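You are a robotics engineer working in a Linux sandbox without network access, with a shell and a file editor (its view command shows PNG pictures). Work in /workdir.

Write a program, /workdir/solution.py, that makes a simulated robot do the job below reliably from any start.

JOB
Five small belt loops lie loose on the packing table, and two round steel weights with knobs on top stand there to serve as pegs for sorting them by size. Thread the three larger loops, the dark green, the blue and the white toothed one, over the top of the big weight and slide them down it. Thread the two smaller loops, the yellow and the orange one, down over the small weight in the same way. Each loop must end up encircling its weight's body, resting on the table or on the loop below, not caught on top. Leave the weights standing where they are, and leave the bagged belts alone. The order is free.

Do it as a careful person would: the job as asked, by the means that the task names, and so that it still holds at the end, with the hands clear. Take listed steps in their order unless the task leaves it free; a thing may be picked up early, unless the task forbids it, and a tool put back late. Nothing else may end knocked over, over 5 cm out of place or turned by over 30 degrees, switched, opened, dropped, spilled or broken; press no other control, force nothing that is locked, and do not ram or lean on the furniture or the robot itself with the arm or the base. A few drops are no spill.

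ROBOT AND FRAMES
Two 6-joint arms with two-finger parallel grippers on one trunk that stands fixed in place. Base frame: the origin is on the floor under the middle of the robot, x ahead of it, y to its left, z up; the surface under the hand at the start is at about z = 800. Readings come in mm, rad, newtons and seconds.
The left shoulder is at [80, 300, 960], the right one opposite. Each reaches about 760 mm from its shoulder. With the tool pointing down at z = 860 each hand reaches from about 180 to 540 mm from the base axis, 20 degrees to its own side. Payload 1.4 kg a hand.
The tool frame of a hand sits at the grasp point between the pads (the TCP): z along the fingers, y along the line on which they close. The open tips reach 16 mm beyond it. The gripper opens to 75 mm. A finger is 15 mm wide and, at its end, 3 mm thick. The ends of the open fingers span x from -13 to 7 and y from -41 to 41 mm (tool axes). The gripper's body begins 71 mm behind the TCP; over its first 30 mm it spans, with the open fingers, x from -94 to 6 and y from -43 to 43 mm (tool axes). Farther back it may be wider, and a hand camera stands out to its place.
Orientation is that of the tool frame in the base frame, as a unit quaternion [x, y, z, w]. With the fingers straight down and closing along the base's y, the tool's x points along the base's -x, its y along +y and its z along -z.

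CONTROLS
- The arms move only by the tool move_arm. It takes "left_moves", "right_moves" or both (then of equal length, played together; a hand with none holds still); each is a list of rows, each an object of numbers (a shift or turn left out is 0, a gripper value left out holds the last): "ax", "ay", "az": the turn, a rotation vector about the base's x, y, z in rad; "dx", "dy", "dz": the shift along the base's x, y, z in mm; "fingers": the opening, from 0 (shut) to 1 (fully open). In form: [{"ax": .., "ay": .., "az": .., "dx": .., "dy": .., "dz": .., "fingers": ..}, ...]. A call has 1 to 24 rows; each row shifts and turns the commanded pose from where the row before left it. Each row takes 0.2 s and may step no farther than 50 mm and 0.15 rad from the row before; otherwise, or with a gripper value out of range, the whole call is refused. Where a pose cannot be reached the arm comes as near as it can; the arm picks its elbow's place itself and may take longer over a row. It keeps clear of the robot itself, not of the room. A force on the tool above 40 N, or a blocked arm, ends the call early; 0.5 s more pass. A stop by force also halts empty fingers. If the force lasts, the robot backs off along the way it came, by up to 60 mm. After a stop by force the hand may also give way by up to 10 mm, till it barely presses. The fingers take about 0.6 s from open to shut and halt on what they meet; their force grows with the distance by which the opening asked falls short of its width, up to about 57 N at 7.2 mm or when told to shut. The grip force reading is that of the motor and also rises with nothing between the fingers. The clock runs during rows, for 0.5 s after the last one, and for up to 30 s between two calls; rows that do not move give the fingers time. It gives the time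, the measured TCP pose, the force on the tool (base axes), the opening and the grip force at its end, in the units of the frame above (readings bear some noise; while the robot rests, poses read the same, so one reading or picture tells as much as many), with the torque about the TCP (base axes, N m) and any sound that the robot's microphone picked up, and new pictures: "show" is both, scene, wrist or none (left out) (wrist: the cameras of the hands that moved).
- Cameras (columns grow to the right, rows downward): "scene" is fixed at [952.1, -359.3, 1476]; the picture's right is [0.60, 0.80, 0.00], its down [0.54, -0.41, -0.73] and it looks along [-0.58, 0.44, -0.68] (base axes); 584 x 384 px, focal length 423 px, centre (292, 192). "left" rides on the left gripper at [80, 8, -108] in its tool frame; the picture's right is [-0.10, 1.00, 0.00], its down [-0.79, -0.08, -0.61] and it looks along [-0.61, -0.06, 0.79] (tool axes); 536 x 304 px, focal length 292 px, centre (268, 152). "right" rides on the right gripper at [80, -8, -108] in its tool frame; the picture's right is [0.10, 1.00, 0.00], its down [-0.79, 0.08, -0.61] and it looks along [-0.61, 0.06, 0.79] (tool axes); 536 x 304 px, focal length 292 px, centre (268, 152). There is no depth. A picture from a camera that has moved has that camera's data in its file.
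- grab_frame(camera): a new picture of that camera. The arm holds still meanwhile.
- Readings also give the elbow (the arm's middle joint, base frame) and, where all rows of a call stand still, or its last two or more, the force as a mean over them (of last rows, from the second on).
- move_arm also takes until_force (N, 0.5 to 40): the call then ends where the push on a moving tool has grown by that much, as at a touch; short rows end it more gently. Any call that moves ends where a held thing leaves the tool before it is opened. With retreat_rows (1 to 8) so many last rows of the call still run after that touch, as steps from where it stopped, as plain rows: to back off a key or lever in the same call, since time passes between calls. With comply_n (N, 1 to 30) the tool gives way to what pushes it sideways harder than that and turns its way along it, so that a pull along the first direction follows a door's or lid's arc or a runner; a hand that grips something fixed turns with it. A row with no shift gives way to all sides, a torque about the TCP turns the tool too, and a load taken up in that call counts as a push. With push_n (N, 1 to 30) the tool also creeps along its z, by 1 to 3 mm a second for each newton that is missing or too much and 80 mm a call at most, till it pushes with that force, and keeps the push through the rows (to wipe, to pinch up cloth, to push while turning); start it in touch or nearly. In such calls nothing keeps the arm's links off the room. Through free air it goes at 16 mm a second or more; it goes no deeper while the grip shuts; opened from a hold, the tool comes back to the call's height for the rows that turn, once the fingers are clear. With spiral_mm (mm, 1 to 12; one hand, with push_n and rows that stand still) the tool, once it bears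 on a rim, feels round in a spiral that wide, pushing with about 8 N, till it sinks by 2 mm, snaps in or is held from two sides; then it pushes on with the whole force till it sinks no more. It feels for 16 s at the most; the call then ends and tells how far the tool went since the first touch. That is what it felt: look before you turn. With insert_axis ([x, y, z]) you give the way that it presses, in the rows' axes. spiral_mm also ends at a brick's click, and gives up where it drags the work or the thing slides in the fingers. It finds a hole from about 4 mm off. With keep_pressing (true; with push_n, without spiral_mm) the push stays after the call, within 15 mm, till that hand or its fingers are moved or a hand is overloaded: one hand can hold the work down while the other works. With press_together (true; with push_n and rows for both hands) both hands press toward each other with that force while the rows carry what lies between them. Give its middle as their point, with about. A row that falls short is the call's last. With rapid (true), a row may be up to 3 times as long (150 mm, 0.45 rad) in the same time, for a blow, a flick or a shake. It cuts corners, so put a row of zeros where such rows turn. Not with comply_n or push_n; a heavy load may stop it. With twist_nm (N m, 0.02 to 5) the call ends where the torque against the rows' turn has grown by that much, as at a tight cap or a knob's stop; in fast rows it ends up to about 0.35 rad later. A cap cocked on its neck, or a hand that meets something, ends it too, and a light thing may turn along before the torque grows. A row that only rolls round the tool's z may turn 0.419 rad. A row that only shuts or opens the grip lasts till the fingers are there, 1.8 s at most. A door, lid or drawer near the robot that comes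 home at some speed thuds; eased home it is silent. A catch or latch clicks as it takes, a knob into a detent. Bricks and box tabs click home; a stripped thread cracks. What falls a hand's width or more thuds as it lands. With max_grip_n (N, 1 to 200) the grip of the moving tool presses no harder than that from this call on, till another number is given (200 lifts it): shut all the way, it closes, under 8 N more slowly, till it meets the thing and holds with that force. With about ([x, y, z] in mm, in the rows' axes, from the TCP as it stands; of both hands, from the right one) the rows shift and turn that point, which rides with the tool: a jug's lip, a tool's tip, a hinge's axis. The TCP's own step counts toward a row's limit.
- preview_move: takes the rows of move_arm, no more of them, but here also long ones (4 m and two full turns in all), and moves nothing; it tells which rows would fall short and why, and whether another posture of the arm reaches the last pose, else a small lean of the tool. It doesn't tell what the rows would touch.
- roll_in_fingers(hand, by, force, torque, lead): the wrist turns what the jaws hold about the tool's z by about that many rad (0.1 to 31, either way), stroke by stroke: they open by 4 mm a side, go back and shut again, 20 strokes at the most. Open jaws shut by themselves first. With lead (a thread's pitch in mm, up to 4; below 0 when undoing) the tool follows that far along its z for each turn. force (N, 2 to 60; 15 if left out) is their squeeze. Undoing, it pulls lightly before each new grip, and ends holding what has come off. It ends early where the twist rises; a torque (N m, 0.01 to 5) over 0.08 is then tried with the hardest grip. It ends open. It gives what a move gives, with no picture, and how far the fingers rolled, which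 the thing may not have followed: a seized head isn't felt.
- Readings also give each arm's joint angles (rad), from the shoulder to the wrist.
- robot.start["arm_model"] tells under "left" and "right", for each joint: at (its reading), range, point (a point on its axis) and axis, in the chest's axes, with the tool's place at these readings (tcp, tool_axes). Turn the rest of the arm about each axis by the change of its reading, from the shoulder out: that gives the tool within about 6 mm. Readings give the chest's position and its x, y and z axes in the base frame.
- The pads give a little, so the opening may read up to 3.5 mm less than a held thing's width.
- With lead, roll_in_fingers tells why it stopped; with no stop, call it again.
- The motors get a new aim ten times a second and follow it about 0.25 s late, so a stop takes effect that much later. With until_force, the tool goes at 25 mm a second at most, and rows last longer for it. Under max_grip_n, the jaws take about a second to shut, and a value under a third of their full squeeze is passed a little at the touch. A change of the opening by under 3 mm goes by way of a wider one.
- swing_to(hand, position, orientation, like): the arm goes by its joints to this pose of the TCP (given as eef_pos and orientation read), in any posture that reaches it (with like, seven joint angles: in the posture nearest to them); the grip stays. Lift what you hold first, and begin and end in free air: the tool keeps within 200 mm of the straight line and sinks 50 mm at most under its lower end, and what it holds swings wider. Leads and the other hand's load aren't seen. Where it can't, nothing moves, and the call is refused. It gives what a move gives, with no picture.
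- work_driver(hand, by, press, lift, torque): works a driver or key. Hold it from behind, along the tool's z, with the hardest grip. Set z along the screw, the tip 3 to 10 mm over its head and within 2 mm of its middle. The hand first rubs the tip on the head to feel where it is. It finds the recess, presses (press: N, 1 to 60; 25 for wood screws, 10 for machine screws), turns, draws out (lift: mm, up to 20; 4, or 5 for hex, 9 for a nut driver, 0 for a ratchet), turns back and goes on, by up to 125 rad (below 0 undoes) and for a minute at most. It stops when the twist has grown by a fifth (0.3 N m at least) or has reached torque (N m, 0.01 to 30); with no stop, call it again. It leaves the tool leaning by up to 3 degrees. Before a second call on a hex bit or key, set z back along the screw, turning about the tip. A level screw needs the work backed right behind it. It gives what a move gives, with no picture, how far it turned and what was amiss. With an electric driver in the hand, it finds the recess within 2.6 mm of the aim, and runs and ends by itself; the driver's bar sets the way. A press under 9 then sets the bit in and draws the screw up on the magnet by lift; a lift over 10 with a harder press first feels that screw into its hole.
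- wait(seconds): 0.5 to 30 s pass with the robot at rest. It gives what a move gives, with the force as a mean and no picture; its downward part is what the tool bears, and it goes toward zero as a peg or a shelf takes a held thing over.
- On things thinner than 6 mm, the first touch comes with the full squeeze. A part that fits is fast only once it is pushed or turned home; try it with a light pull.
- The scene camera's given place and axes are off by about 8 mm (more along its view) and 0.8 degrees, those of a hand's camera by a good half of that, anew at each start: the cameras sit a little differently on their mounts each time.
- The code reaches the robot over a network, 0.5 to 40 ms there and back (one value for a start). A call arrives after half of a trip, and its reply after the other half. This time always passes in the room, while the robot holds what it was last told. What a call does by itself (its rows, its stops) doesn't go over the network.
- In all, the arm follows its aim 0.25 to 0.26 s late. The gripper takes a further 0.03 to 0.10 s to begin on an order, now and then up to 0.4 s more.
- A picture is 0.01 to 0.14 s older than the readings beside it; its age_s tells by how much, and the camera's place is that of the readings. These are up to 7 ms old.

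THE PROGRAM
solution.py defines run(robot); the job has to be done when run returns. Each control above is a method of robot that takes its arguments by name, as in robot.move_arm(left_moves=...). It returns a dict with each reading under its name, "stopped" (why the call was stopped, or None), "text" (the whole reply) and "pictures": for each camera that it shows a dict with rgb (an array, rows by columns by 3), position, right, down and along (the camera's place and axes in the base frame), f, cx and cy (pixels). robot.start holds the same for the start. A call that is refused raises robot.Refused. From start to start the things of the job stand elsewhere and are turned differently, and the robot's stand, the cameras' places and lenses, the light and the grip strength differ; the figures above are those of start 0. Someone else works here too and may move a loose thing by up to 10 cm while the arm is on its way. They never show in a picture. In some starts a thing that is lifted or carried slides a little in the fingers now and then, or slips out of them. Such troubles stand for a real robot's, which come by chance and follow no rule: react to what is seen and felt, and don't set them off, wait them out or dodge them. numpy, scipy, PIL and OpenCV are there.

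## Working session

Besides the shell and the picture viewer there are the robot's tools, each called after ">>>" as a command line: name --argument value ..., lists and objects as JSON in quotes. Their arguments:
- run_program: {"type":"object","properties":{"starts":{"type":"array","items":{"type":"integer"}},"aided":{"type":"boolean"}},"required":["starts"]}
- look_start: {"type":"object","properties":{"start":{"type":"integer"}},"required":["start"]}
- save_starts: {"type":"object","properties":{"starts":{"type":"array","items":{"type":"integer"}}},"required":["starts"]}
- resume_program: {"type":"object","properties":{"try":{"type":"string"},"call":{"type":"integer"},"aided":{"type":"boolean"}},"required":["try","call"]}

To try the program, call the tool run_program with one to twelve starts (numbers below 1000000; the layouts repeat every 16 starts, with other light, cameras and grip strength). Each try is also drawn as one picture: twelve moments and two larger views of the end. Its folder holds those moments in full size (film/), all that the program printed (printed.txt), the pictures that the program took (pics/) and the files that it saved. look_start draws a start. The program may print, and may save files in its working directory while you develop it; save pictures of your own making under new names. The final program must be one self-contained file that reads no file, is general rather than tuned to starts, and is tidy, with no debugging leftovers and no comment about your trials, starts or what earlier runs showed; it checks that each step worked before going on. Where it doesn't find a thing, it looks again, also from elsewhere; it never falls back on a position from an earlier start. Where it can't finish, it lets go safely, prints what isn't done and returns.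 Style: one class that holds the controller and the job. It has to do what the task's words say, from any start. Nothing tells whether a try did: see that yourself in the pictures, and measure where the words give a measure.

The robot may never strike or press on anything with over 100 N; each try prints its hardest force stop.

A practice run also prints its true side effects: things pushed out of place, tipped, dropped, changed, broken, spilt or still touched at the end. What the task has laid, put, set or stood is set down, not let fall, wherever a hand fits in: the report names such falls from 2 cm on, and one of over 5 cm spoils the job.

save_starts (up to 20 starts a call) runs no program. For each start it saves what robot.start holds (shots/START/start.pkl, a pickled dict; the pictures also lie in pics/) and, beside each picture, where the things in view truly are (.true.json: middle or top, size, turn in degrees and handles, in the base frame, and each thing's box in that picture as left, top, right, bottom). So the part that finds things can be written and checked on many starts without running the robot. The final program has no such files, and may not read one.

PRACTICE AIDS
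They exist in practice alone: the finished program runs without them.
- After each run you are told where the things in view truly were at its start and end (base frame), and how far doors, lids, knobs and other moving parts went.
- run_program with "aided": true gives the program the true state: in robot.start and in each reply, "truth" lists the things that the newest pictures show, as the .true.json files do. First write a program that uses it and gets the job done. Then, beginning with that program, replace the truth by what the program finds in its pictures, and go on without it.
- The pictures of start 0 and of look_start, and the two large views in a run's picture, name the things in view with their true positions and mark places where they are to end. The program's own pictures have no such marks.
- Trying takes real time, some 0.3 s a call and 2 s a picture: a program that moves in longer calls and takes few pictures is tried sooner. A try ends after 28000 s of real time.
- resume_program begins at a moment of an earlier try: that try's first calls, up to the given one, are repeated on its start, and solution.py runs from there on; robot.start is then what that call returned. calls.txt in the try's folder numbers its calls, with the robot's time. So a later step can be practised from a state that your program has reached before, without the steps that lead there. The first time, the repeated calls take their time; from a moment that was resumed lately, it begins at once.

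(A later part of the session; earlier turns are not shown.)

```bash
cd /workdir; for r in 002 003 004 005 006 007 008 009 010 011 012 013 014 015 016; do echo "=== $r"; cut -c1-220 runs/${r}_*/printed.txt | head -24; done | head -c 16000
```

```text
=== 002
/workdir/runs/002_start0
dict_keys(['stopped', 'text', 'time', 'left_eef_pos', 'left_orientation', 'left_wrist_force', 'left_ft_torque', 'left_opening', 'left_gripper_force', 'left_joint angles', 'left_elbow', 'right_eef_pos', 'right_orientation
[{'name': '60 mm flat belt', 'centre': [412.0, 70.0, 806.0], 'size': [60.0, 52.0, 12.0], 'yaw': -34.0, 'tilt': 0, 'foot_top_z': [800.0, 812.0]}, {'name': 'check weight', 'centre': [592.0, 124.0, 819.0], 'size': [34.0, 33
up right t 1.1 aim [ 400. -300.  950.] err [-2.9  0.4 -5.8] rot [-0.3  0.9  0.5] F [-0.9, 1.2, -2.6] op 74.9 0.1 
time: 1.1
left_eef_pos: [398.2, 300.6, 884.8]
left_orientation: [0.001, 1.0, -0.003, 0.002]
left_wrist_force: [0.0, 0.5, 0.5]
left_ft_torque: [-0.05, 0.01, 0.04]
left_opening: 74.9
left_gripper_force: 0.2
left_joint angles: [-0.005, 0.466, 0.0, 1.628, 1.042, 1.564, -0.005]
left_elbow: [198.9, 301.0, 1195.9]
right_eef_pos: [397.1, -299.6, 944.2]
right_orientation: [-0.004, 1.0, -0.003, -0.008]
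right_wrist_force: [-0.9, 1.2, -2.6]
right_ft_torque: [0.0, -0.01, 0.02]
right_opening: 74.9
right_gripper_force: 0.1
right_joint angles: [0.003, 0.442, 0.0, 1.428, 1.288, 1.576, -0.003]
right_elbow: [193.0, -299.0, 1198.9]
right joints allow a turn about the tool's z of: [2.094, -2.094]
chest position: [-0.0, -0.1, 960.0]
chest axes: [[1.0, 0.0, 0.0], [0.0, 1.0, 0.0], [0.0, 0.0, 1.0]]
=== 003
 right t 1.1 aim [ 400. -300.  950.] err [-2.9  0.4 -6. ] rot [-0.3  0.8  0.5] F [-0.9, 1.2, -2.6] op 74.9 0.1 
(array([ 0.21811031,  1.04502335,  0.93337755,  0.69756548,  1.25016439,
       -0.56037102]), np.float64(0.004374174788653835))
 right t 3.9 aim [ 611. -147.  870.] err [-0.7 -3.4  5.7] rot [-0.2 -0.3 -0.7] F [-1.2, -0.5, -0.9] op 74.9 0.0 
 right t 5.0 aim [ 611. -147.  840.] err [ 0.7 -2.7  7.3] rot [-0.2 -0.7 -0.6] F [0.6, -0.4, 0.5] op 74.9 0.1 
touch right t 7.9 aim [ 611. -147.  800.] err [ 2.6 -2.3 15.3] rot [-0.1 -1.  -0.8] F [-0.4, -0.9, -0.1] op 74.9 0.0 stopped in row 11 (right hand): the force on the tool changed by as much as was asked; the commanded po
 right t 9.0 aim [ 613.6 -149.3  818.3] err [-0.8 -0.3  3.2] rot [ 0.1 -0.3  0. ] F [-6.6, -0.4, 0.0] op 74.9 0.0 
squeeze right t 10.7 aim [ 613.6 -149.3  818.3] err [-0.8 -0.3  3.2] rot [ 0.1 -0.2 -0.1] F [-6.0, -0.8, -0.7] op 45.1 0.0 
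    {'name': 'green belt', 'centre': [686.0, -126.0, 806.0], 'size': [83.0, 49.0, 13.0], 'yaw': 54.0, 'tilt': 0, 'foot_top_z': [800.0, 813.0]}
squeeze right t 12.5 aim [ 613.6 -149.3  818.3] err [-0.8  0.   3.3] rot [ 0.2 -0.2  0.1] F [-5.3, -0.6, 0.3] op 34.1 0.1 
    {'name': 'green belt', 'centre': [686.0, -126.0, 806.0], 'size': [83.0, 49.0, 13.0], 'yaw': 54.0, 'tilt': 0, 'foot_top_z': [800.0, 813.0]}
squeeze right t 14.2 aim [ 613.6 -149.3  818.3] err [0.2 0.2 2.4] rot [ 0.2 -0.3  0.1] F [1.4, 0.8, 1.6] op 23.0 0.1 
    {'name': 'green belt', 'centre': [686.0, -126.0, 806.0], 'size': [83.0, 49.0, 13.0], 'yaw': 54.0, 'tilt': 0, 'foot_top_z': [800.0, 813.0]}
squeeze right t 15.9 aim [ 613.6 -149.3  818.3] err [-1.1 -0.1  2.4] rot [0.1 0.  0.2] F [-1.4, -0.1, 0.2] op 11.0 0.0 
    {'name': 'green belt', 'centre': [686.0, -126.0, 806.0], 'size': [83.0, 49.0, 13.0], 'yaw': 54.0, 'tilt': 0, 'foot_top_z': [800.0, 813.0]}
squeeze right t 17.9 aim [ 613.6 -149.3  818.3] err [-1.1  0.4  0.8] rot [ 0.2 -0.1  0.2] F [4.2, 0.2, 0.5] op 74.9 0.0 
    {'name': 'green belt', 'centre': [686.0, -126.0, 806.0], 'size': [83.0, 49.0, 13.0], 'yaw': 54.0, 'tilt': 0, 'foot_top_z': [800.0, 813.0]}
 right t 19.0 aim [ 613.6 -149.3  855.3] err [-3.  -0.1 -8.4] rot [-0.1  0.9  0.2] F [7.7, 2.4, -0.6] op 74.9 0.2 
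 right t 20.1 aim [ 631.  -164.4  855.3] err [1.9 1.  8.5] rot [ 0.3 -0.8 -0.3] F [0.1, 0.5, 1.7] op 30.2 0.1 
    {'name': 'green belt', 'centre': [686.0, -126.0, 806.0], 'size': [83.0, 49.0, 13.0], 'yaw': 54.0, 'tilt': 0, 'foot_top_z': [800.0, 813.0]}
 right t 21.9 aim [ 631.  -164.4  818.3] err [0.3 1.6 6.1] rot [ 0.1 -0.5  0. ] F [-2.6, -0.6, 0.9] op 30.2 0.0 
    {'name': 'green belt', 'centre': [686.0, -126.0, 806.0], 'size': [83.0, 49.0, 13.0], 'yaw': 54.0, 'tilt': 0, 'foot_top_z': [800.0, 813.0]}
 right t 23.8 aim [ 631.  -164.4  818.3] err [0.3 1.9 5.5] rot [ 0.  -0.5  0.1] F [-6.1, -0.9, 0.5] op 0.0 41.6 
    {'name': 'green belt', 'centre': [686.0, -126.0, 806.0], 'size': [83.0, 49.0, 13.0], 'yaw': 54.0, 'tilt': 0, 'foot_top_z': [800.0, 813.0]}
=== 004
 right t 1.1 aim [ 400. -300.  950.] err [-2.9  0.4 -5.8] rot [-0.3  0.9  0.5] F [-0.9, 1.2, -2.6] op 74.9 0.1 
 right t 5.1 aim [ 611. -147.  870.] err [-1.1 -3.9  6.4] rot [-0.4 -0.2 -0.7] F [-6.1, -1.6, -1.9] op 74.9 0.0 
Traceback (most recent call last):
  File "solution.py", line 81, in run
    c=np.array(t['centre'])*[1,1,0]; y=rad(35)
               ~^^^^^^^^^^
TypeError: 'NoneType' object is not subscriptable
=== 005
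 right t 1.1 aim [ 400. -300.  950.] err [-2.9  0.4 -6. ] rot [-0.3  0.8  0.5] F [-0.9, 1.2, -2.6] op 74.9 0.1 
    {'name': 'green belt', 'centre': [611.0, -147.0, 806.0], 'size': [83.0, 49.0, 13.0], 'yaw': 49.0, 'tilt': 0, 'foot_top_z': [800.0, 813.0]}
 right t 4.1 aim [ 611. -147.  850.] err [-0.3 -3.4  4.4] rot [-0.3 -0.3 -0.6] F [1.1, -0.2, -0.7] op 74.9 0.0 
    {'name': 'green belt', 'centre': [611.0, -147.0, 806.0], 'size': [83.0, 49.0, 13.0], 'yaw': 49.0, 'tilt': 0, 'foot_top_z': [800.0, 813.0]}
touch right t 5.3 aim [ 611. -147.  800.] err [-1.  -3.3 50.1] rot [-0.1 -0.2 -0.4] F [-8.0, -0.7, -0.9] op 74.9 0.2 stopped in row 3 (right hand): the force on the tool changed by as much as was asked; the commanded pos
 right t 6.4 aim [ 610.  -150.3  851.1] err [1.1 1.5 4.7] rot [ 0.1 -0.2  0.1] F [-5.3, -0.3, -0.2] op 74.9 0.2 
squeeze right t 8.1 aim [ 610.  -150.3  851.1] err [1.  1.6 4.8] rot [ 0.2 -0.2  0.1] F [-4.2, 0.0, -0.7] op 45.1 0.1 
    {'name': 'green belt', 'centre': [611.0, -147.0, 806.0], 'size': [83.0, 49.0, 13.0], 'yaw': 49.0, 'tilt': 0, 'foot_top_z': [800.0, 813.0]}
squeeze right t 9.9 aim [ 610.  -150.3  851.1] err [1.3 2.1 3.9] rot [ 0.2 -0.3  0.2] F [2.1, -0.4, 1.3] op 34.1 0.0 
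    {'name': 'green belt', 'centre': [611.0, -147.0, 806.0], 'size': [83.0, 49.0, 13.0], 'yaw': 49.0, 'tilt': 0, 'foot_top_z': [800.0, 813.0]}
squeeze right t 11.6 aim [ 610.  -150.3  851.1] err [0.8 2.  4.6] rot [0.1 0.  0.2] F [-0.9, -0.7, -0.6] op 23.0 0.0 
    {'name': 'green belt', 'centre': [611.0, -147.0, 806.0], 'size': [83.0, 49.0, 13.0], 'yaw': 49.0, 'tilt': 0, 'foot_top_z': [800.0, 813.0]}
squeeze right t 13.3 aim [ 610.  -150.3  851.1] err [0.4 1.8 2.2] rot [0.1 0.  0.2] F [0.4, -0.2, 0.9] op 11.0 0.1 
    {'name': 'green belt', 'centre': [611.0, -147.0, 806.0], 'size': [83.0, 49.0, 13.0], 'yaw': 49.0, 'tilt': 0, 'foot_top_z': [800.0, 813.0]}
squeeze right t 15.2 aim [ 610.  -150.3  851.1] err [0.4 1.9 2.1] rot [0.1 0.  0.2] F [0.7, 0.0, 1.1] op 74.9 0.1 
    {'name': 'green belt', 'centre': [611.0, -147.0, 806.0], 'size': [83.0, 49.0, 13.0], 'yaw': 49.0, 'tilt': 0, 'foot_top_z': [800.0, 813.0]}
 right t 16.4 aim [ 610.  -150.3  890.1] err [1.5 3.1 2. ] rot [ 0.1 -0.1  0.3] F [-5.3, -1.6, -0.7] op 74.9 0.1 
    {'name': 'green belt', 'centre': [611.0, -147.0, 806.0], 'size': [83.0, 49.0, 13.0], 'yaw': 49.0, 'tilt': 0, 'foot_top_z': [800.0, 813.0]}
 right t 17.6 aim [ 628.4 -162.1  890.1] err [-9.2 11.3  0.9] rot [-0.   0.4  0.5] F [1.6, 2.2, -1.1] op 30.2 0.0 
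    {'name': 'green belt', 'centre': [611.0, -147.0, 806.0], 'size': [83.0, 49.0, 13.0], 'yaw': 49.0, 'tilt': 0, 'foot_top_z': [800.0, 813.0]}
 right t 19.5 aim [ 628.4 -162.1  848.1] err [-13.3   9.2  -1.7] rot [-0.2  0.9  0.5] F [-9.4, -2.4, -0.5] op 30.2 0.1 
    {'name': 'green belt', 'centre': [611.0, -147.0, 806.0], 'size': [83.0, 49.0, 13.0], 'yaw': 49.0, 'tilt': 0, 'foot_top_z': [800.0, 813.0]}
 right t 21.4 aim [ 628.4 -162.1  848.1] err [-13.1   9.4  -1.3] rot [-0.1  0.9  0.4] F [-7.1, -1.5, -1.5] op 0.0 41.6 
    {'name': 'green belt', 'centre': [611.0, -147.0, 806.0], 'size': [83.0, 49.0, 13.0], 'yaw': 49.0, 'tilt': 0, 'foot_top_z': [800.0, 813.0]}
=== 006
 right t 1.1 aim [ 400. -300.  950.] err [-2.9  0.4 -5.8] rot [-0.3  0.9  0.5] F [-0.9, 1.2, -2.6] op 74.9 0.1 
    {'name': 'green belt', 'centre': [611.0, -147.0, 806.0], 'size': [83.0, 49.0, 13.0], 'yaw': 49.0, 'tilt': 0, 'foot_top_z': [800.0, 813.0]}
 right t 4.2 aim [ 611. -147.  850.] err [-1.  -3.3  5.7] rot [-0.1  0.  -0.7] F [-6.0, -1.2, -1.5] op 74.9 0.0 
    {'name': 'green belt', 'centre': [611.0, -147.0, 806.0], 'size': [83.0, 49.0, 13.0], 'yaw': 49.0, 'tilt': 0, 'foot_top_z': [800.0, 813.0]}
down right t 6.1 aim [ 611. -147.  812.] err [ 2.1 -2.3  8.2] rot [-0.1 -0.6 -0.8] F [0.2, -0.5, 0.8] op 74.9 0.1 
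squeeze right t 7.8 aim [ 611. -147.  812.] err [ 2.  -2.1  7.7] rot [ 0.  -0.6 -0.7] F [-0.2, -0.2, 2.6] op 45.1 0.5 
    {'name': 'green belt', 'centre': [612.0, -148.0, 806.0], 'size': [83.0, 49.0, 13.0], 'yaw': 49.0, 'tilt': 0, 'foot_top_z': [800.0, 813.0]}
squeeze right t 10.2 aim [ 611. -147.  812.] err [ 1.6 -2.   7. ] rot [-0.  -0.5 -0.7] F [0.0, 0.4, 1.5] op 33.6 0.5 
    {'name': 'green belt', 'centre': [612.0, -147.0, 806.0], 'size': [83.0, 49.0, 13.0], 'yaw': 49.0, 'tilt': 0, 'foot_top_z': [800.0, 813.0]}
squeeze right t 11.9 aim [ 611. -147.  812.] err [ 1.6 -2.   7. ] rot [ 0.  -0.6 -0.7] F [-0.6, -0.3, 1.0] op 23.0 8.3 
    {'name': 'green belt', 'centre': [612.0, -147.0, 807.0], 'size': [83.0, 49.0, 13.0], 'yaw': 49.0, 'tilt': 1, 'foot_top_z': [800.0, 813.0]}
squeeze right t 13.5 aim [ 611. -147.  812.] err [ 1.7 -2.   7. ] rot [ 0.  -0.6 -0.7] F [-2.9, -0.6, 1.4] op 21.4 55.4 
    {'name': 'green belt', 'centre': [612.0, -147.0, 807.0], 'size': [83.0, 49.0, 13.0], 'yaw': 49.0, 'tilt': 1, 'foot_top_z': [800.0, 813.0]}
squeeze right t 15.2 aim [ 611. -147.  812.] err [ 1.2 -2.2  5.9] rot [ 0.  -0.5 -0.5] F [-3.6, -0.5, 0.8] op 74.6 0.0 
    {'name': 'green belt', 'centre': [612.0, -147.0, 806.0], 'size': [83.0, 49.0, 13.0], 'yaw': 49.0, 'tilt': 0, 'foot_top_z': [800.0, 813.0]}
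 right t 16.3 aim [ 611. -147.  852.] err [ -6.   -3.7 -11.3] rot [-0.4  1.5 -0.6] F [-0.2, -0.8, -1.7] op 74.6 0.2 
    {'name': 'green belt', 'centre': [612.0, -147.0, 806.0], 'size': [83.0, 49.0, 13.0], 'yaw': 49.0, 'tilt': 0, 'foot_top_z': [800.0, 813.0]}
 right t 17.5 aim [ 629.4 -162.1  852. ] err [-0.1  1.7  7.5] rot [-0.1 -0.9 -0.2] F [-6.8, -0.6, 0.5] op 29.8 0.0 
    {'name': 'green belt', 'centre': [612.0, -147.0, 806.0], 'size': [83.0, 49.0, 13.0], 'yaw': 49.0, 'tilt': 0, 'foot_top_z': [800.0, 813.0]}
 right t 19.2 aim [ 629.4 -162.1  812. ] err [2.5 0.5 7.5] rot [-0.1 -0.8 -0. ] F [1.0, 0.9, 1.5] op 29.8 0.1 
    {'name': 'green belt', 'centre': [612.0, -147.0, 806.0], 'size': [83.0, 49.0, 13.0], 'yaw': 49.0, 'tilt': 0, 'foot_top_z': [800.0, 813.0]}
 right t 21.1 aim [ 629.4 -162.1  812. ] err [2.8 0.8 7.7] rot [-0.1 -0.9 -0.2] F [0.0, -0.1, 2.2] op 1.7 57.7 
    {'name': 'green belt', 'centre': [615.0, -141.0, 807.0], 'size': [83.0, 49.0, 13.0], 'yaw': 33.0, 'tilt': 1, 'foot_top_z': [800.0, 814.0]}
 right t 23.2 aim [ 609.4 -162.1  882. ] err [-0.9 -0.8 -8. ] rot [-0.3  0.5  0.1] F [2.5, 0.2, -1.1] op 1.7 57.0 
=== 007
 right t 1.1 aim [ 400. -300.  950.] err [-2.9  0.4 -5.8] rot [-0.3  0.9  0.5] F [-0.9, 1.2, -2.6] op 74.9 0.1 
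    {'name': 'green belt', 'centre': [611.0, -147.0, 806.0], 'size': [83.0, 49.0, 13.0], 'yaw': 49.0, 'tilt': 0, 'foot_top_z': [800.0, 813.0]}
 right t 4.8 aim [ 611. -147.  850.] err [-1.  -3.3  5.7] rot [-0.1  0.  -0.7] F [-5.9, -1.2, -1.5] op 15.4 0.0 
    {'name': 'green belt', 'centre': [611.0, -147.0, 806.0], 'size': [83.0, 49.0, 13.0], 'yaw': 49.0, 'tilt': 0, 'foot_top_z': [800.0, 813.0]}
 right t 5.7 aim [ 604.4 -154.5  840. ] err [-3.5 -0.2 -5.3] rot [-0.4  1.  -0.4] F [4.5, 2.0, 0.2] op 15.4 0.2 
down right t 7.4 aim [ 604.4 -154.5  810. ] err [1.2 1.  7.7] rot [-0.  -0.6 -0.4] F [-0.2, 0.6, 2.0] op 15.4 0.0 
spread right t 13.7 aim [ 604.4 -154.5  810. ] err [1.6 1.1 7.5] rot [-0.1 -0.9 -0.1] F [-0.8, 0.5, 1.7] op 28.3 0.1 
    {'name': 'green belt', 'centre': [610.0, -146.0, 811.0], 'size': [83.0, 49.0, 13.0], 'yaw': 49.0, 'tilt': 11, 'foot_top_z': [798.0, 823.0]}
spread right t 20.0 aim [ 604.4 -154.5  810. ] err [2.  1.4 7.8] rot [ 0.  -0.9 -0.2] F [1.7, 0.5, 1.5] op 28.8 0.1 
    {'name': 'green belt', 'centre': [610.0, -146.0, 811.0], 'size': [83.0, 49.0, 13.0], 'yaw': 50.0, 'tilt': 10, 'foot_top_z': [798.0, 823.0]}
spread right t 26.4 aim [ 604.4 -154.5  810. ] err [2.6 1.7 8. ] rot [ 0.1 -1.2 -0.2] F [2.9, 0.7, 2.6] op 29.3 0.1 
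    {'name': 'green belt', 'centre': [610.0, -146.0, 810.0], 'size': [83.0, 49.0, 13.0], 'yaw': 50.0, 'tilt': 10, 'foot_top_z': [798.0, 822.0]}
spread right t 32.7 aim [ 604.4 -154.5  810. ] err [3.1 1.5 8.2] rot [ 0.4 -1.2 -0.1] F [1.0, 0.2, 2.8] op 29.5 0.1 
    {'name': 'green belt', 'centre': [611.0, -146.0, 810.0], 'size': [83.0, 49.0, 13.0], 'yaw': 50.0, 'tilt': 9, 'foot_top_z': [798.0, 822.0]}
spread right t 39.0 aim [ 604.4 -154.5  810. ] err [3.3 1.5 8.1] rot [ 0.3 -1.4 -0.1] F [-0.5, 0.1, 2.3] op 30.0 0.1 
    {'name': 'green belt', 'centre': [611.0, -146.0, 810.0], 'size': [83.0, 49.0, 13.0], 'yaw': 51.0, 'tilt': 9, 'foot_top_z': [798.0, 822.0]}
spread right t 45.3 aim [ 604.4 -154.5  810. ] err [3.8 1.2 8.4] rot [ 0.4 -1.3 -0.1] F [-0.9, 1.3, 1.0] op 30.5 0.0 
    {'name': 'green belt', 'centre': [611.0, -146.0, 810.0], 'size': [83.0, 49.0, 13.0], 'yaw': 51.0, 'tilt': 8, 'foot_top_z': [799.0, 821.0]}
spread right t 51.7 aim [ 604.4 -154.5  810. ] err [4.1 1.7 8.6] rot [ 0.4 -1.3 -0.1] F [-2.4, 0.1, 1.5] op 30.7 0.0 
    {'name': 'green belt', 'centre': [611.0, -146.0, 810.0], 'size': [83.0, 49.0, 13.0], 'yaw': 51.0, 'tilt': 8, 'foot_top_z': [799.0, 821.0]}
 right t 54.0 aim [ 594.4 -154.5  870. ] err [ -4.   -1.1 -10.7] rot [-0.1  1.2 -0. ] F [-0.8, 0.4, -1.9] op 31.0 0.0 
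    {'name': 'green belt', 'centre': [592.0, -150.0, 849.0], 'size': [83.0, 49.0, 13.0], 'yaw': 51.0, 'tilt': 6, 'foot_top_z': [840.0, 858.0]}
 right t 56.3 aim [ 470. -320.  880.] err [ 0.2  2.4 -2.8] rot [0.1 0.4 0.5] F [5.0, 1.2, 0.5] op 31.2 0.0 
    {'name': 'green belt', 'centre': [474.0, -317.0, 870.0], 'size': [83.0, 49.0, 13.0], 'yaw': 3.0, 'tilt': 6, 'foot_top_z': [860.0, 879.0]}
=== 008
 right t 1.1 aim [ 400. -300.  950.] err [-3.2 -1.1 -4.6] rot [0.2 1.1 0.1] F [0.0, -0.6, -2.1] op 74.9 0.1 
    {'name': 'green belt', 'centre': [541.0, -226.0, 806.0], 'size': [83.0, 49.0, 13.0], 'yaw': 143.0, 'tilt': 0, 'foot_top_z': [800.0, 813.0]}
 right t 3.9 aim [466. -48. 910.] err [-2.  -2.4  4.2] rot [ 0.1  0.1 -0.4] F [-5.0, -2.8, -1.0] op 74.9 0.1 
 right t 6.6 aim [466. -48. 835.] err [2.5 0.2 7.4] rot [ 0.5 -0.5 -0.3] F [0.4, 0.1, 1.6] op 74.9 0.0 
gauge right t 9.7 aim [466. -48. 835.] err [1.8 0.7 4.4] rot [ 0.4 -0.4 -0.1] F [-3.2, -3.4, 0.9] op 58.5 8.9 
 right t 11.4 aim [466. -48. 835.] err [2.1 0.6 4.3] rot [ 0.5 -0.5 -0.1] F [1.4, 0.4, 0.4] op 74.5 0.0 
 right t 12.8 aim [466. -48. 910.] err [ 0.4 -3.1 -9.2] rot [-0.3  0.9 -0.2] F [0.7, 0.6, -2.0] op 74.5 0.1 
 right t 16.7 aim [ 523.7 -242.1  860. ] err [-3.   2.   4.7] rot [ 0.2 -0.2  0.6] F [-3.7, -0.3, 1.4] op 26.1 0.0 
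    {'name': 'green belt', 'centre': [541.0, -226.0, 806.0], 'size': [83.0, 49.0, 13.0], 'yaw': 143.0, 'tilt': 0, 'foot_top_z': [800.0, 813.0]}
 right t 17.6 aim [ 523.7 -242.1  840. ] err [-0.6  2.3  6. ] rot [ 0.2 -0.5  0.6] F [-0.7, 0.7, 1.6] op 26.1 0.0 
 right t 18.8 aim [ 524.3 -244.5  834. ] err [0.  3.6 7.4] rot [ 0.2 -0.6  0.5] F [-0.7, 0.9, 1.5] op 26.1 0.1 
 right t 19.9 aim [ 523.7 -245.7  832.6] err [0.5 2.2 7.2] rot [ 0.2 -0.6  0.1] F [0.3, 0.2, 1.2] op 26.1 0.1 
 right t 21.4 aim [ 523.7 -245.7  811.6] err [-0.2  2.1  7.8] rot [ 0.2 -0.6  0.1] F [-0.1, 0.4, 1.3] op 26.1 0.1 
 right t 23.3 aim [ 523.7 -245.7  811.6] err [0.3 2.  7.6] rot [ 0.4 -0.6  0.2] F [-0
```

```bash
cd /workdir; for r in 008 009 010 011 012 013 014 015 016; do echo "=== $r"; grep -v "^    {" runs/${r}_*/printed.txt | sed -e 's/rot \[[^]]*\]//' -e 's/\[83.0, 49.0, 13.0\]//' -e 's/  */ /g' | cut -c1-150 | tail -22; done | head -c 22000
```

```text
=== 008
 right t 24.7 aim [ 523.7 -242.1 910. ] err [-3.1 0.4 -5.6] F [2.6, 0.4, -1.7] op 3.5 57.9 
 right t 27.8 aim [474.8 -70. 895. ] err [-1.3 -1.2 1.3] F [-4.1, -2.9, -0.9] op 3.5 58.3 
 green ([466.0, -51.0, 883.0], -154.0, 3, [874.0, 892.0], ) W ([466.0, -48.0, 833.0], 0)
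 right t 28.9 aim [474.8 -67. 895. ] err [-0.5 -1.4 1.9] F [-3.0, -2.2, -1.3] op 3.5 58.1 
 green ([467.0, -48.0, 884.0], -153.0, 2, [875.0, 892.0], ) W ([466.0, -48.0, 833.0], 0)
 right t 30.1 aim [473.8 -67. 895. ] err [-0. -0.3 2.1] F [-2.2, -2.3, -0.6] op 3.5 57.9 
 green ([466.0, -47.0, 884.0], -153.0, 2, [875.0, 892.0], ) W ([466.0, -48.0, 833.0], 0)
 right t 31.2 aim [473.8 -68. 895. ] err [0.3 0.2 2.1] F [-2.1, -0.8, -0.6] op 3.5 57.8 
 right t 33.0 aim [473.8 -68. 885. ] err [-0.2 -0. 5.5] F [-1.4, -1.3, 0.9] op 3.5 58.3 
 green ([466.0, -47.0, 877.0], -153.0, 2, [869.0, 885.0], ) W ([466.0, -48.0, 833.0], 0)
 right t 34.7 aim [473.8 -68. 875. ] err [0.6 0.1 8. ] F [3.2, 1.1, 3.8] op 3.5 58.1 
 green ([466.0, -47.0, 870.0], -153.0, 2, [862.0, 878.0], ) W ([466.0, -48.0, 833.0], 0)
 right t 36.4 aim [473.8 -68. 865. ] err [ 0.5 0.5 17.5] F [3.5, 2.9, 8.9] op 3.5 58.5 
 green ([466.0, -47.0, 870.0], -153.0, 2, [862.0, 878.0], ) W ([466.0, -48.0, 833.0], 0)
 right t 38.2 aim [473.8 -68. 855. ] err [ 0.9 0.6 27.1] F [2.7, 1.4, 11.8] op 3.5 57.3 
 green ([466.0, -47.0, 870.0], -153.0, 2, [862.0, 877.0], ) W ([466.0, -48.0, 833.0], 0)
 right t 39.9 aim [473.8 -68. 845. ] err [ 0.6 0.9 36.6] F [-0.8, -0.4, 14.0] op 3.5 58.3 
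 green ([466.0, -47.0, 870.0], -153.0, 2, [863.0, 877.0], ) W ([466.0, -48.0, 833.0], 0)
 right t 41.6 aim [473.8 -68. 835. ] err [ 1.1 1.1 46. ] F [-1.5, -2.1, 17.1] op 3.5 58.8 
 green ([467.0, -46.0, 870.0], -153.0, 2, [862.0, 877.0], ) W ([466.0, -48.0, 833.0], 0)
 right t 43.4 aim [473.8 -68. 825. ] err [ 2. 1.8 55.3] F [-4.3, -3.4, 18.6] op 3.5 57.6 
 green ([468.0, -46.0, 870.0], -153.0, 2, [862.0, 878.0], ) W ([466.0, -48.0, 833.0], 0)
=== 009
pull
 right t 40.1 aim [480.3 -78. 865.1] err [-3.4 7.3 17.3] F [0.2, 2.4, 7.2] op 3.5 58.1 
 green ([467.0, -47.0, 870.0], -153.0, 3, [862.0, 878.0], ) W ([466.0, -48.0, 833.0], 0)
 right t 41.6 aim [484.5 -84.8 865.1] err [-5.4 11.8 13.3] F [-2.0, 1.4, 2.7] op 3.5 58.2 
 green ([469.0, -49.0, 866.0], -152.0, 4, [858.0, 875.0], ) W ([466.0, -48.0, 833.0], 0)
 right t 43.1 aim [488.7 -91.6 865.1] err [-9.1 17.8 12.1] F [-4.8, 0.8, 3.3] op 3.5 58.1 
 green ([469.0, -49.0, 866.0], -152.0, 5, [856.0, 875.0], ) W ([466.0, -48.0, 833.0], 0)
 right t 44.7 aim [492.9 -98.4 865.1] err [-12.4 22.7 11. ] F [-7.3, 1.8, 2.9] op 3.5 58.3 
 green ([469.0, -51.0, 865.0], -151.0, 6, [855.0, 875.0], ) W ([467.0, -50.0, 833.0], 0)
 right t 46.2 aim [ 497.1 -105.2 865.1] err [-12. 21.4 9.3] F [-7.2, 1.0, 1.7] op 3.5 57.9 
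 green ([474.0, -59.0, 864.0], -151.0, 7, [854.0, 874.0], ) W ([472.0, -57.0, 833.0], 0)
 right t 49.0 aim [481.4 -79.7 865.1] err [1.3 0.5 9.9] F [1.4, -0.9, 5.1] op 3.5 58.4 
 green ([474.0, -59.0, 863.0], -152.0, 4, [854.0, 872.0], ) W ([472.0, -57.0, 833.0], 0)
press
 right t 50.9 aim [481.4 -79.7 850.1] err [ 1.3 0.8 24.1] F [1.7, 0.1, 11.4] op 3.5 57.5 
 green ([474.0, -59.0, 863.0], -152.0, 3, [854.0, 871.0], ) W ([472.0, -57.0, 833.0], 0)
 right t 52.9 aim [481.4 -79.7 835.1] err [ 1.5 0.8 38.2] F [0.0, -2.1, 16.5] op 3.5 58.2 
 green ([474.0, -59.0, 863.0], -152.0, 3, [855.0, 870.0], ) W ([472.0, -57.0, 833.0], 0)
 right t 54.8 aim [481.4 -79.7 820.1] err [ 1.6 0.8 52.4] F [-3.5, -3.8, 19.6] op 3.5 57.8 
 green ([474.0, -58.0, 862.0], -152.0, 3, [854.0, 871.0], ) W ([472.0, -57.0, 833.0], 0)
 right t 56.7 aim [481.4 -79.7 805.1] err [ 1.8 1.2 66.4] F [-7.4, -5.2, 26.5] op 3.5 58.0 
 green ([475.0, -58.0, 862.0], -152.0, 3, [854.0, 871.0], ) W ([472.0, -57.0, 833.0], 0)
=== 010
 green ([454.0, -68.0, 867.0], -152.0, 9, [853.0, 882.0], ) W ([452.0, -72.0, 838.0], 12)
 right t 54.8 aim [ 392.2 -100.9 880. ] err [23.4 -5.8 2.1] F [5.3, 0.0, 2.8] op 74.9 0.0 
 green ([403.0, -53.0, 869.0], -158.0, 22, [846.0, 893.0], ) W ([414.0, -52.0, 842.0], 25)
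 right t 56.5 aim [449.8 -70.2 905. ] err [ -6.9 -13.4 -21.4] F [-5.2, -5.3, -3.8] op 43.7 0.1 
 right t 57.4 aim [449.8 -70.2 895. ] err [ -6.3 -14.5 -12.7] F [1.6, 0.1, 2.2] op 43.7 0.0 
 right t 58.6 aim [456. -55.8 907.7] err [ -9.6 -17.8 -22.3] F [-5.2, -4.4, -3.2] op 43.7 0.1 
 right t 59.7 aim [459.4 -52.4 917.3] err [-12.6 -16.9 -29.6] F [-4.8, -4.4, -5.5] op 43.7 0.0 
 green ([431.0, -33.0, 868.0], -157.0, 11, [852.0, 884.0], ) W ([429.0, -38.0, 839.0], 14)
 right t 61.6 aim [459.4 -52.4 899.3] err [-11.9 -20.7 -14.1] F [3.2, -0.6, 3.4] op 43.7 0.0 
 green ([432.0, -37.0, 867.0], -157.0, 9, [853.0, 881.0], ) W ([430.0, -40.0, 838.0], 11)
 right t 63.6 aim [459.4 -52.4 881.3] err [ -5.1 -14.8 -3. ] F [-0.6, -2.6, 4.0] op 43.7 0.0 
 green ([440.0, -30.0, 864.0], -158.0, 6, [852.0, 875.0], ) W ([438.0, -29.0, 834.0], 2)
 right t 65.5 aim [459.4 -52.4 863.3] err [ -6.6 -15.6 13. ] F [1.9, -0.6, 11.3] op 43.7 0.0 
 green ([439.0, -31.0, 862.0], -158.0, 6, [851.0, 874.0], ) W ([438.0, -29.0, 833.0], 0)
 right t 67.5 aim [459.4 -52.4 845.3] err [ -6.5 -15.7 29.8] F [-0.1, -3.6, 18.8] op 43.7 0.1 
 green ([439.0, -31.0, 862.0], -158.0, 5, [851.0, 873.0], ) W ([438.0, -29.0, 833.0], 0)
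 right t 69.4 aim [459.4 -52.4 827.3] err [ -6.4 -15.2 46.5] F [-5.0, -5.9, 22.9] op 43.3 0.1 
 green ([439.0, -31.0, 862.0], -158.0, 5, [852.0, 873.0], ) W ([438.0, -29.0, 833.0], 0)
 right t 71.3 aim [459.4 -52.4 809.3] err [ -6.8 -15.3 60.3] F [-6.6, -7.6, 29.3] op 43.3 0.1 
 green ([439.0, -31.0, 862.0], -158.0, 4, [852.0, 872.0], ) W ([438.0, -29.0, 833.0], 0)
 right t 72.7 aim [449.8 -70.2 910. ] err [ -4.8 -5.1 -32. ] F [-3.0, -2.2, -7.3] op 44.1 0.6 
 green ([430.0, -36.0, 862.0], -159.0, 6, [851.0, 874.0], ) W ([429.0, -34.0, 833.0], 0)
=== 011
 right t 41.7 aim [318.5 305.8 867. ] err [ 69.3 -173. -8.1] F [5.1, 4.8, 0.4] op 45.6 0.1 
 green ([538.0, -226.0, 806.0], 147.0, 0, [800.0, 813.0], ) W ([466.0, -48.0, 833.0], 0)
 right t 43.6 aim [318.5 305.8 853. ] err [ 68.9 -173.4 -9.3] F [5.5, 6.6, -0.2] op 45.6 0.1 
 green ([538.0, -226.0, 806.0], 147.0, 0, [800.0, 813.0], ) W ([466.0, -48.0, 833.0], 0)
 right t 45.4 aim [318.5 305.8 853. ] err [ 68.9 -173.6 -10.2] F [4.1, 4.6, 0.2] op 67.5 0.0 
 green ([538.0, -226.0, 806.0], 147.0, 0, [800.0, 813.0], ) W ([466.0, -48.0, 833.0], 0)
 right t 47.3 aim [318.5 305.8 903. ] err [ 70.2 -172.4 -3.7] F [-1.5, -2.5, 0.5] op 67.5 0.0 
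 green ([538.0, -226.0, 806.0], 147.0, 0, [800.0, 813.0], ) W ([466.0, -48.0, 833.0], 0)
 right t 49.0 aim [318.5 305.8 903. ] err [ 70.1 -172. -2.8] F [-0.8, -2.6, 0.9] op 42.5 0.1 
press
 right t 51.4 aim [318.5 305.8 876. ] err [ 67.6 -174.6 -15.9] F [4.2, 5.6, -0.5] op 42.5 0.1 
 green ([538.0, -226.0, 806.0], 147.0, 0, [800.0, 813.0], ) W ([466.0, -48.0, 833.0], 0)
 right t 53.7 aim [318.5 305.8 849. ] err [ 67. -175.2 -17.9] F [4.6, 5.5, -0.1] op 42.5 0.0 
 green ([538.0, -226.0, 806.0], 147.0, 0, [800.0, 813.0], ) W ([466.0, -48.0, 833.0], 0)
 right t 56.0 aim [318.5 305.8 822. ] err [ 68. -174. -1.9] F [6.5, 7.7, 4.3] op 42.5 0.1 
 green ([538.0, -226.0, 806.0], 147.0, 0, [800.0, 813.0], ) W ([466.0, -48.0, 833.0], 0)
 right t 58.4 aim [318.5 305.8 795. ] err [ 67.7 -173.8 23.7] F [-0.7, -1.5, 10.6] op 42.1 0.0 
 green ([538.0, -226.0, 806.0], 147.0, 0, [800.0, 813.0], ) W ([466.0, -48.0, 833.0], 0)
 right t 60.7 aim [318.5 305.8 768. ] err [ 67.8 -173.6 49.1] F [-4.7, -6.6, 18.3] op 42.1 0.0 
 green ([538.0, -226.0, 806.0], 147.0, 0, [800.0, 813.0], ) W ([466.0, -48.0, 833.0], 0)
 right t 63.9 aim [462.5 -50.2 915. ] err [ 67.7 -170.7 -8.7] F [-1.0, -0.7, -0.9] op 42.5 0.1 
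 green ([551.0, -262.0, 806.0], 158.0, 0, [800.0, 813.0], ) W ([538.0, -205.0, 833.0], 0)
=== 012
 right t 1.1 aim [ 400. -300. 950.] err [-3.3 -0.9 -5.2] F [-0.1, -0.7, -2.1] op 74.9 0.1 
 right t 4.7 aim [ 570.5 -253.4 860. ] err [-0.4 -2.4 3.8] F [-6.1, -0.4, -0.7] op 22.6 0.1 
 right t 5.6 aim [ 643. -197.9 860. ] err [-42.1 -33.5 5.3] F [-3.3, 0.1, 1.3] op 22.6 0.0 
 right t 6.5 aim [ 643. -197.9 840. ] err [-46.1 -33.7 -11.2] F [7.0, -0.1, -1.0] op 22.6 0.0 
 right t 7.3 aim [ 689.1 -164.1 851.2] err [-81.4 -62.4 -4. ] F [-2.4, -1.1, 1.5] op 22.6 0.1 
 right t 8.0 aim [ 724.4 -135.5 844. ] err [-117.3 -90.4 1.2] F [-0.9, -0.9, 1.2] op 22.6 0.1 
 right t 9.5 aim [ 724.4 -135.5 823. ] err [-119.5 -89.2 -5.3] F [6.7, 0.3, 2.5] op 22.6 0.0 
 right t 11.4 aim [ 724.4 -135.5 823. ] err [-119.2 -89.2 -5.3] F [7.0, 0.4, 0.8] op 0.0 44.5 
 green ([614.0, -170.0, 806.0], 142.0, 0, [800.0, 813.0], ) W ([466.0, -48.0, 833.0], 0)
 right t 13.0 aim [ 643. -197.9 910. ] err [-119.5 -87. -7.9] F [5.2, 0.8, 0.4] op 0.0 44.6 
 right t 15.1 aim [483.6 -84.2 895. ] err [-114.9 -86.8 -5.8] F [3.1, 0.4, -0.5] op 0.0 44.4 
 green ([614.0, -170.0, 806.0], 142.0, 0, [800.0, 813.0], ) W ([466.0, -48.0, 833.0], 0)
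=== 013
 right t 11.3 aim [ 567.9 -250.8 810.5] err [ 3. -3.1 8.3] F [0.3, 0.0, 3.5] op 7.8 57.8 
 green ([542.0, -229.0, 812.0], 144.0, 10, [798.0, 827.0], ) W ([466.0, -48.0, 833.0], 0)
 right t 12.7 aim [ 545.5 -253.4 910. ] err [ 1.2 -2.7 -9.3] F [0.3, 0.1, -1.3] op 7.8 58.0 
 right t 14.8 aim [483.6 -84.2 895. ] err [-2.8 0.7 0.9] F [-2.6, -1.7, -0.4] op 7.8 58.1 
 green ([464.0, -49.0, 889.0], 123.0, 10, [874.0, 904.0], ) W ([466.0, -48.0, 833.0], 0)
 right t 15.9 aim [485.6 -83.2 895. ] err [-1.4 0.7 3.2] F [-5.5, -2.7, -1.7] op 7.8 57.9 
 green ([467.0, -48.0, 891.0], 123.0, 10, [876.0, 906.0], ) W ([466.0, -48.0, 833.0], 0)
 right t 17.1 aim [484.6 -83.2 895. ] err [-0.5 0.8 3.3] F [-1.8, -1.4, -0.1] op 7.8 58.2 
 green ([467.0, -48.0, 891.0], 123.0, 10, [876.0, 906.0], ) W ([466.0, -48.0, 833.0], 0)
 right t 18.2 aim [483.6 -83.2 895. ] err [0.3 1.2 3.3] F [1.9, 0.3, 1.2] op 7.8 58.1 
 right t 19.9 aim [483.6 -83.2 884. ] err [0.3 1.8 6.6] F [0.9, 0.1, 1.3] op 7.8 58.0 
 green ([467.0, -47.0, 884.0], 123.0, 10, [869.0, 898.0], ) W ([466.0, -48.0, 833.0], 0)
 right t 21.6 aim [483.6 -83.2 873. ] err [-0. 1.3 8.3] F [2.1, 0.6, 3.2] op 7.8 58.0 
 green ([467.0, -48.0, 875.0], 124.0, 10, [860.0, 889.0], ) W ([466.0, -48.0, 833.0], 0)
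 right t 23.4 aim [483.6 -83.2 862. ] err [-1. 0.7 5.9] F [-1.4, -0.3, 0.3] op 7.8 57.8 
 green ([466.0, -48.0, 861.0], 123.0, 10, [846.0, 876.0], ) W ([466.0, -48.0, 833.0], 0)
 right t 25.2 aim [483.6 -83.2 851. ] err [ 0.5 1.7 11.6] F [6.0, 2.7, 6.0] op 7.8 57.8 
 green ([467.0, -47.0, 856.0], 124.0, 10, [841.0, 871.0], ) W ([466.0, -48.0, 833.0], 0)
 right t 26.8 aim [483.6 -83.2 859. ] err [-0.6 0.5 3.4] F [-2.6, -0.7, 0.0] op 10.5 0.1 
 green ([468.0, -48.0, 852.0], 122.0, 3, [843.0, 861.0], ) W ([466.0, -48.0, 833.0], 0)
 right t 29.1 aim [483.6 -83.2 909. ] err [-2.8 -0.1 -9.9] F [0.5, 0.3, -2.0] op 10.5 0.1 
 green ([467.0, -49.0, 850.0], 121.0, 0, [844.0, 857.0], ) W ([466.0, -48.0, 833.0], 0)
=== 014
 green ([471.0, -46.0, 850.0], 122.0, 1, [843.0, 857.0], ) W ([468.0, -47.0, 833.0], 0)
 right t 43.6 aim [459. -50.5 847.6] err [-13.8 -7.4 14.9] F [0.2, -0.6, 0.5] op 59.7 0.1 stopped in row 2 (right hand): the held thing left the tool;
 green ([475.0, -45.0, 850.0], 123.0, 1, [843.0, 857.0], ) W ([471.0, -46.0, 833.0], 0)
 right t 45.1 aim [445.2 -57.9 862.5] err [ 1.5 -0.2 -6.7] F [5.5, 1.5, -0.8] op 74.5 0.1 
 right t 47.5 aim [436.6 -63.1 912.5] err [ 2.1 -0.6 -9.8] F [0.0, -0.3, -1.6] op 74.5 0.0 
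 green ([475.0, -45.0, 850.0], 123.0, 1, [843.0, 857.0], ) W ([471.0, -46.0, 833.0], 0)
 right t 51.2 aim [473. -42. 905.] err [2.8 0.6 2.2] F [-6.7, -5.3, -2.2] op 43.7 0.0 
 right t 52.1 aim [473. -42. 890.] err [ 2. 1. -2.1] F [2.0, 1.5, 0.5] op 43.7 0.0 
 right t 53.2 aim [471.1 -42.9 892.1] err [ 1.6 0.3 -7.8] F [-2.1, -2.0, -1.1] op 43.7 0.1 
 right t 54.4 aim [471.4 -42.3 897.8] err [ 2.3 0.7 -4.3] F [-1.9, -1.7, -2.1] op 43.7 0.1 
 green ([475.0, -45.0, 850.0], 123.0, 1, [843.0, 857.0], ) W ([471.0, -46.0, 833.0], 0)
press
 right t 56.7 aim [471.4 -42.3 870.8] err [ 2.7 0.6 13.1] F [4.0, 3.4, 6.2] op 43.7 0.6 
 green ([475.0, -45.0, 850.0], 123.0, 1, [843.0, 857.0], ) W ([471.0, -46.0, 833.0], 0)
 right t 59.0 aim [471.4 -42.3 843.8] err [ 2.6 0.9 38.7] F [4.1, 3.6, 15.0] op 43.7 0.9 
 green ([475.0, -45.0, 850.0], 123.0, 1, [843.0, 857.0], ) W ([471.0, -46.0, 833.0], 0)
 right t 61.4 aim [471.4 -42.3 816.8] err [ 2.6 0.6 64.8] F [-1.8, -0.5, 20.0] op 43.7 1.1 
 green ([475.0, -45.0, 850.0], 123.0, 1, [843.0, 857.0], ) W ([471.0, -46.0, 833.0], 0)
 right t 63.7 aim [471.4 -42.3 789.8] err [ 2. 0.8 90.1] F [-3.8, -2.5, 29.6] op 44.1 1.3 
 green ([475.0, -45.0, 850.0], 123.0, 1, [843.0, 857.0], ) W ([471.0, -46.0, 833.0], 0)
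 right t 65.3 aim [471.4 -42.3 919.8] err [ 0.9 -0.7 -8.2] F [1.6, 1.3, 1.1] op 43.7 0.1 
 green ([475.0, -45.0, 850.0], 123.0, 1, [843.0, 857.0], ) W ([471.0, -46.0, 833.0], 0)
=== 015
 left t 5.0 aim [412. 70. 860.] err [-1.3 1. 2.1] F [-2.7, 3.7, -0.4] op 74.9 0.1 
 left t 5.9 aim [412. 70. 845.] err [ 1.3 -1.6 7.4] F [-1.2, 0.5, 1.5] op 74.9 0.0 
 left t 7.0 aim [410.7 71.6 837.6] err [ 0.4 -0.7 6.3] F [-0.5, -0.7, 0.2] op 74.9 0.1 
 left t 8.1 aim [411.6 70.7 838.7] err [-1. 0.7 3.4] F [-3.1, 2.3, 0.2] op 74.9 0.0 
 left t 8.8 aim [411.6 70.7 838.7] err [-1. 0.6 3.4] F [-3.7, 2.1, 0.3] op 74.9 0.0 
down left t 10.8 aim [411.6 70.7 804.7] err [ 1.4 -0.6 13.4] F [0.0, 0.3, 4.9] op 74.9 0.1 
squeeze left t 12.9 aim [411.6 70.7 804.7] err [ 5. -2.9 12.8] F [-1.1, 1.0, 4.0] op 52.8 0.3 
squeeze left t 14.6 aim [411.6 70.7 804.7] err [ 5.8 -3.9 12.8] F [-0.3, 0.3, 4.3] op 41.0 0.8 
squeeze left t 16.6 aim [411.6 70.7 804.7] err [ 5.5 -3.5 12.8] F [-0.3, 0.6, 4.5] op 30.7 4.4 
squeeze left t 18.3 aim [411.6 70.7 804.7] err [ 5.9 -3.6 12.7] F [-1.4, -0.2, 4.6] op 26.4 56.2 
squeeze left t 20.4 aim [411.6 70.7 804.7] err [ 3.7 -2.7 15.4] F [-2.4, 0.9, 0.1] op 74.9 0.0 
=== 016
 green ([467.0, -49.0, 850.0], 121.0, 0, [844.0, 857.0], ) W ([466.0, -48.0, 833.0], 0)
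 right t 31.3 aim [460.1 -49.1 915. ] err [ 2. -0.2 11.8] F [0.7, -0.3, 1.8] op 60.1 0.1 
 right t 32.2 aim [460.1 -49.1 885. ] err [ 2.5 0.9 12.4] F [-1.3, -2.0, 0.5] op 60.1 0.0 
 right t 33.3 aim [457.7 -49.9 872.6] err [ 2.1 -0.4 9.4] F [3.4, 0.6, 1.4] op 60.1 0.0 
 right t 34.4 aim [458. -48.7 875.6] err [ 1.1 -1.3 7.6] F [-3.1, -2.7, -1.0] op 60.1 0.1 
 green ([467.0, -49.0, 850.0], 121.0, 0, [844.0, 857.0], ) W ([466.0, -48.0, 833.0], 0)
press
 right t 36.2 aim [458. -48.7 861.6] err [ 2.7 0.6 13.4] F [0.2, -0.1, 1.8] op 60.1 0.1 
 green ([467.0, -49.0, 850.0], 121.0, 0, [844.0, 857.0], ) W ([466.0, -48.0, 833.0], 0)
 right t 38.3 aim [458. -48.7 837.6] err [ 3.2 0.9 35. ] F [1.4, 2.3, 9.0] op 60.1 0.0 
 green ([467.0, -49.0, 850.0], 121.0, 0, [844.0, 857.0], ) W ([466.0, -48.0, 833.0], 0)
 right t 40.5 aim [458. -48.7 813.6] err [ 3.3 1. 57.3] F [-0.3, -0.6, 18.1] op 60.1 0.0 
 green ([468.0, -48.0, 850.0], 121.0, 0, [844.0, 857.0], ) W ([466.0, -48.0, 833.0], 0)
 right t 42.7 aim [458. -48.7 789.6] err [ 4. 0.8 80. ] F [-4.3, -2.4, 26.3] op 60.1 0.0 
 green ([468.0, -48.0, 850.0], 121.0, 0, [844.0, 857.0], ) W ([466.0, -48.0, 833.0], 0)
 right t 44.8 aim [458. -48.7 765.6] err [ 4. 0.4 98.5] F [-7.5, -3.4, 31.5] op 60.1 0.2 
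 green ([468.0, -48.0, 850.0], 121.0, 0, [844.0, 857.0], ) W ([466.0, -48.0, 833.0], 0)
 right t 46.4 aim [458. -48.7 905.6] err [ 0.2 -2.2 11.7] F [-5.5, -3.2, -1.4] op 60.1 0.2 
 green ([468.0, -48.0, 850.0], 121.0, 0, [844.0, 857.0], ) W ([466.0, -48.0, 833.0], 0)
```

```bash
cd /workdir; ls runs/006*/pics runs/015*/pics runs/014*/pics | grep -v json | head -70; cat dev/sheet.py
```

```text
runs/006_start0/pics:
000_left.png
000_right.png
000_scene.png
003_right.png
004_right.png
006_right.png
007_right.png
008_right.png
010_right.png
011_right.png
012_right.png
012_scene.png
013_right.png
014_right.png
015_right.png
016_right.png
016_scene.png

runs/014_start8/pics:
035_right.png
041_right.png
043_right.png
045_right.png
047_right.png
050_right.png
052_right.png
054_right.png
058_right.png
064_right.png
066_right.png
069_right.png
071_right.png
073_right.png
076_right.png

runs/015_start0/pics:
000_left.png
000_right.png
000_scene.png
002_left.png
007_left.png
008_left.png
008_scene.png
009_left.png
009_scene.png
010_left.png
010_scene.png
011_left.png
011_scene.png
012_left.png
012_scene.png
013_left.png
013_scene.png
import sys,cv2,numpy as np,glob,os
def sheet(files,out,cols=3,scale=1):
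    ims=[]
    for f in files:
        a=cv2.imread(f); 
        if scale!=1: a=cv2.resize(a,None,fx=scale,fy=scale,interpolation=cv2.INTER_CUBIC if scale>1 else cv2.INTER_AREA)
        cv2.putText(a,os.path.basename(f)[:-4],(4,14),0,0.5,(0,0,255),1); ims.append(a)
    H=max(a.shape[0] for a in ims);W=max(a.shape[1] for a in ims)
    ims=[cv2.copyMakeBorder(a,0,H-a.shape[0]+2,0,W-a.shape[1]+2,cv2.BORDER_CONSTANT) for a in ims]
    while len(ims)%cols: ims.append(np.zeros_like(ims[0]))
    cv2.imwrite(out,np.vstack([np.hstack(ims[i:i+cols]) for i in range(0,len(ims),cols)]))
if __name__=='__main__':
    sheet(sys.argv[3:],'/workdir/view/s.png',int(sys.argv[1]),float(sys.argv[2]))
```

```bash
cd /workdir; P=runs/006_start0/pics; Q=runs/015_start0/pics; python3 dev/sheet.py 3 1 $P/006_right.png $P/007_right.png $P/008_right.png $P/010_right.png $P/011_right.png $Q/008_left.png $Q/009_left.png $Q/010_left.png $Q/012_left.png
```

```text
(no output)
```

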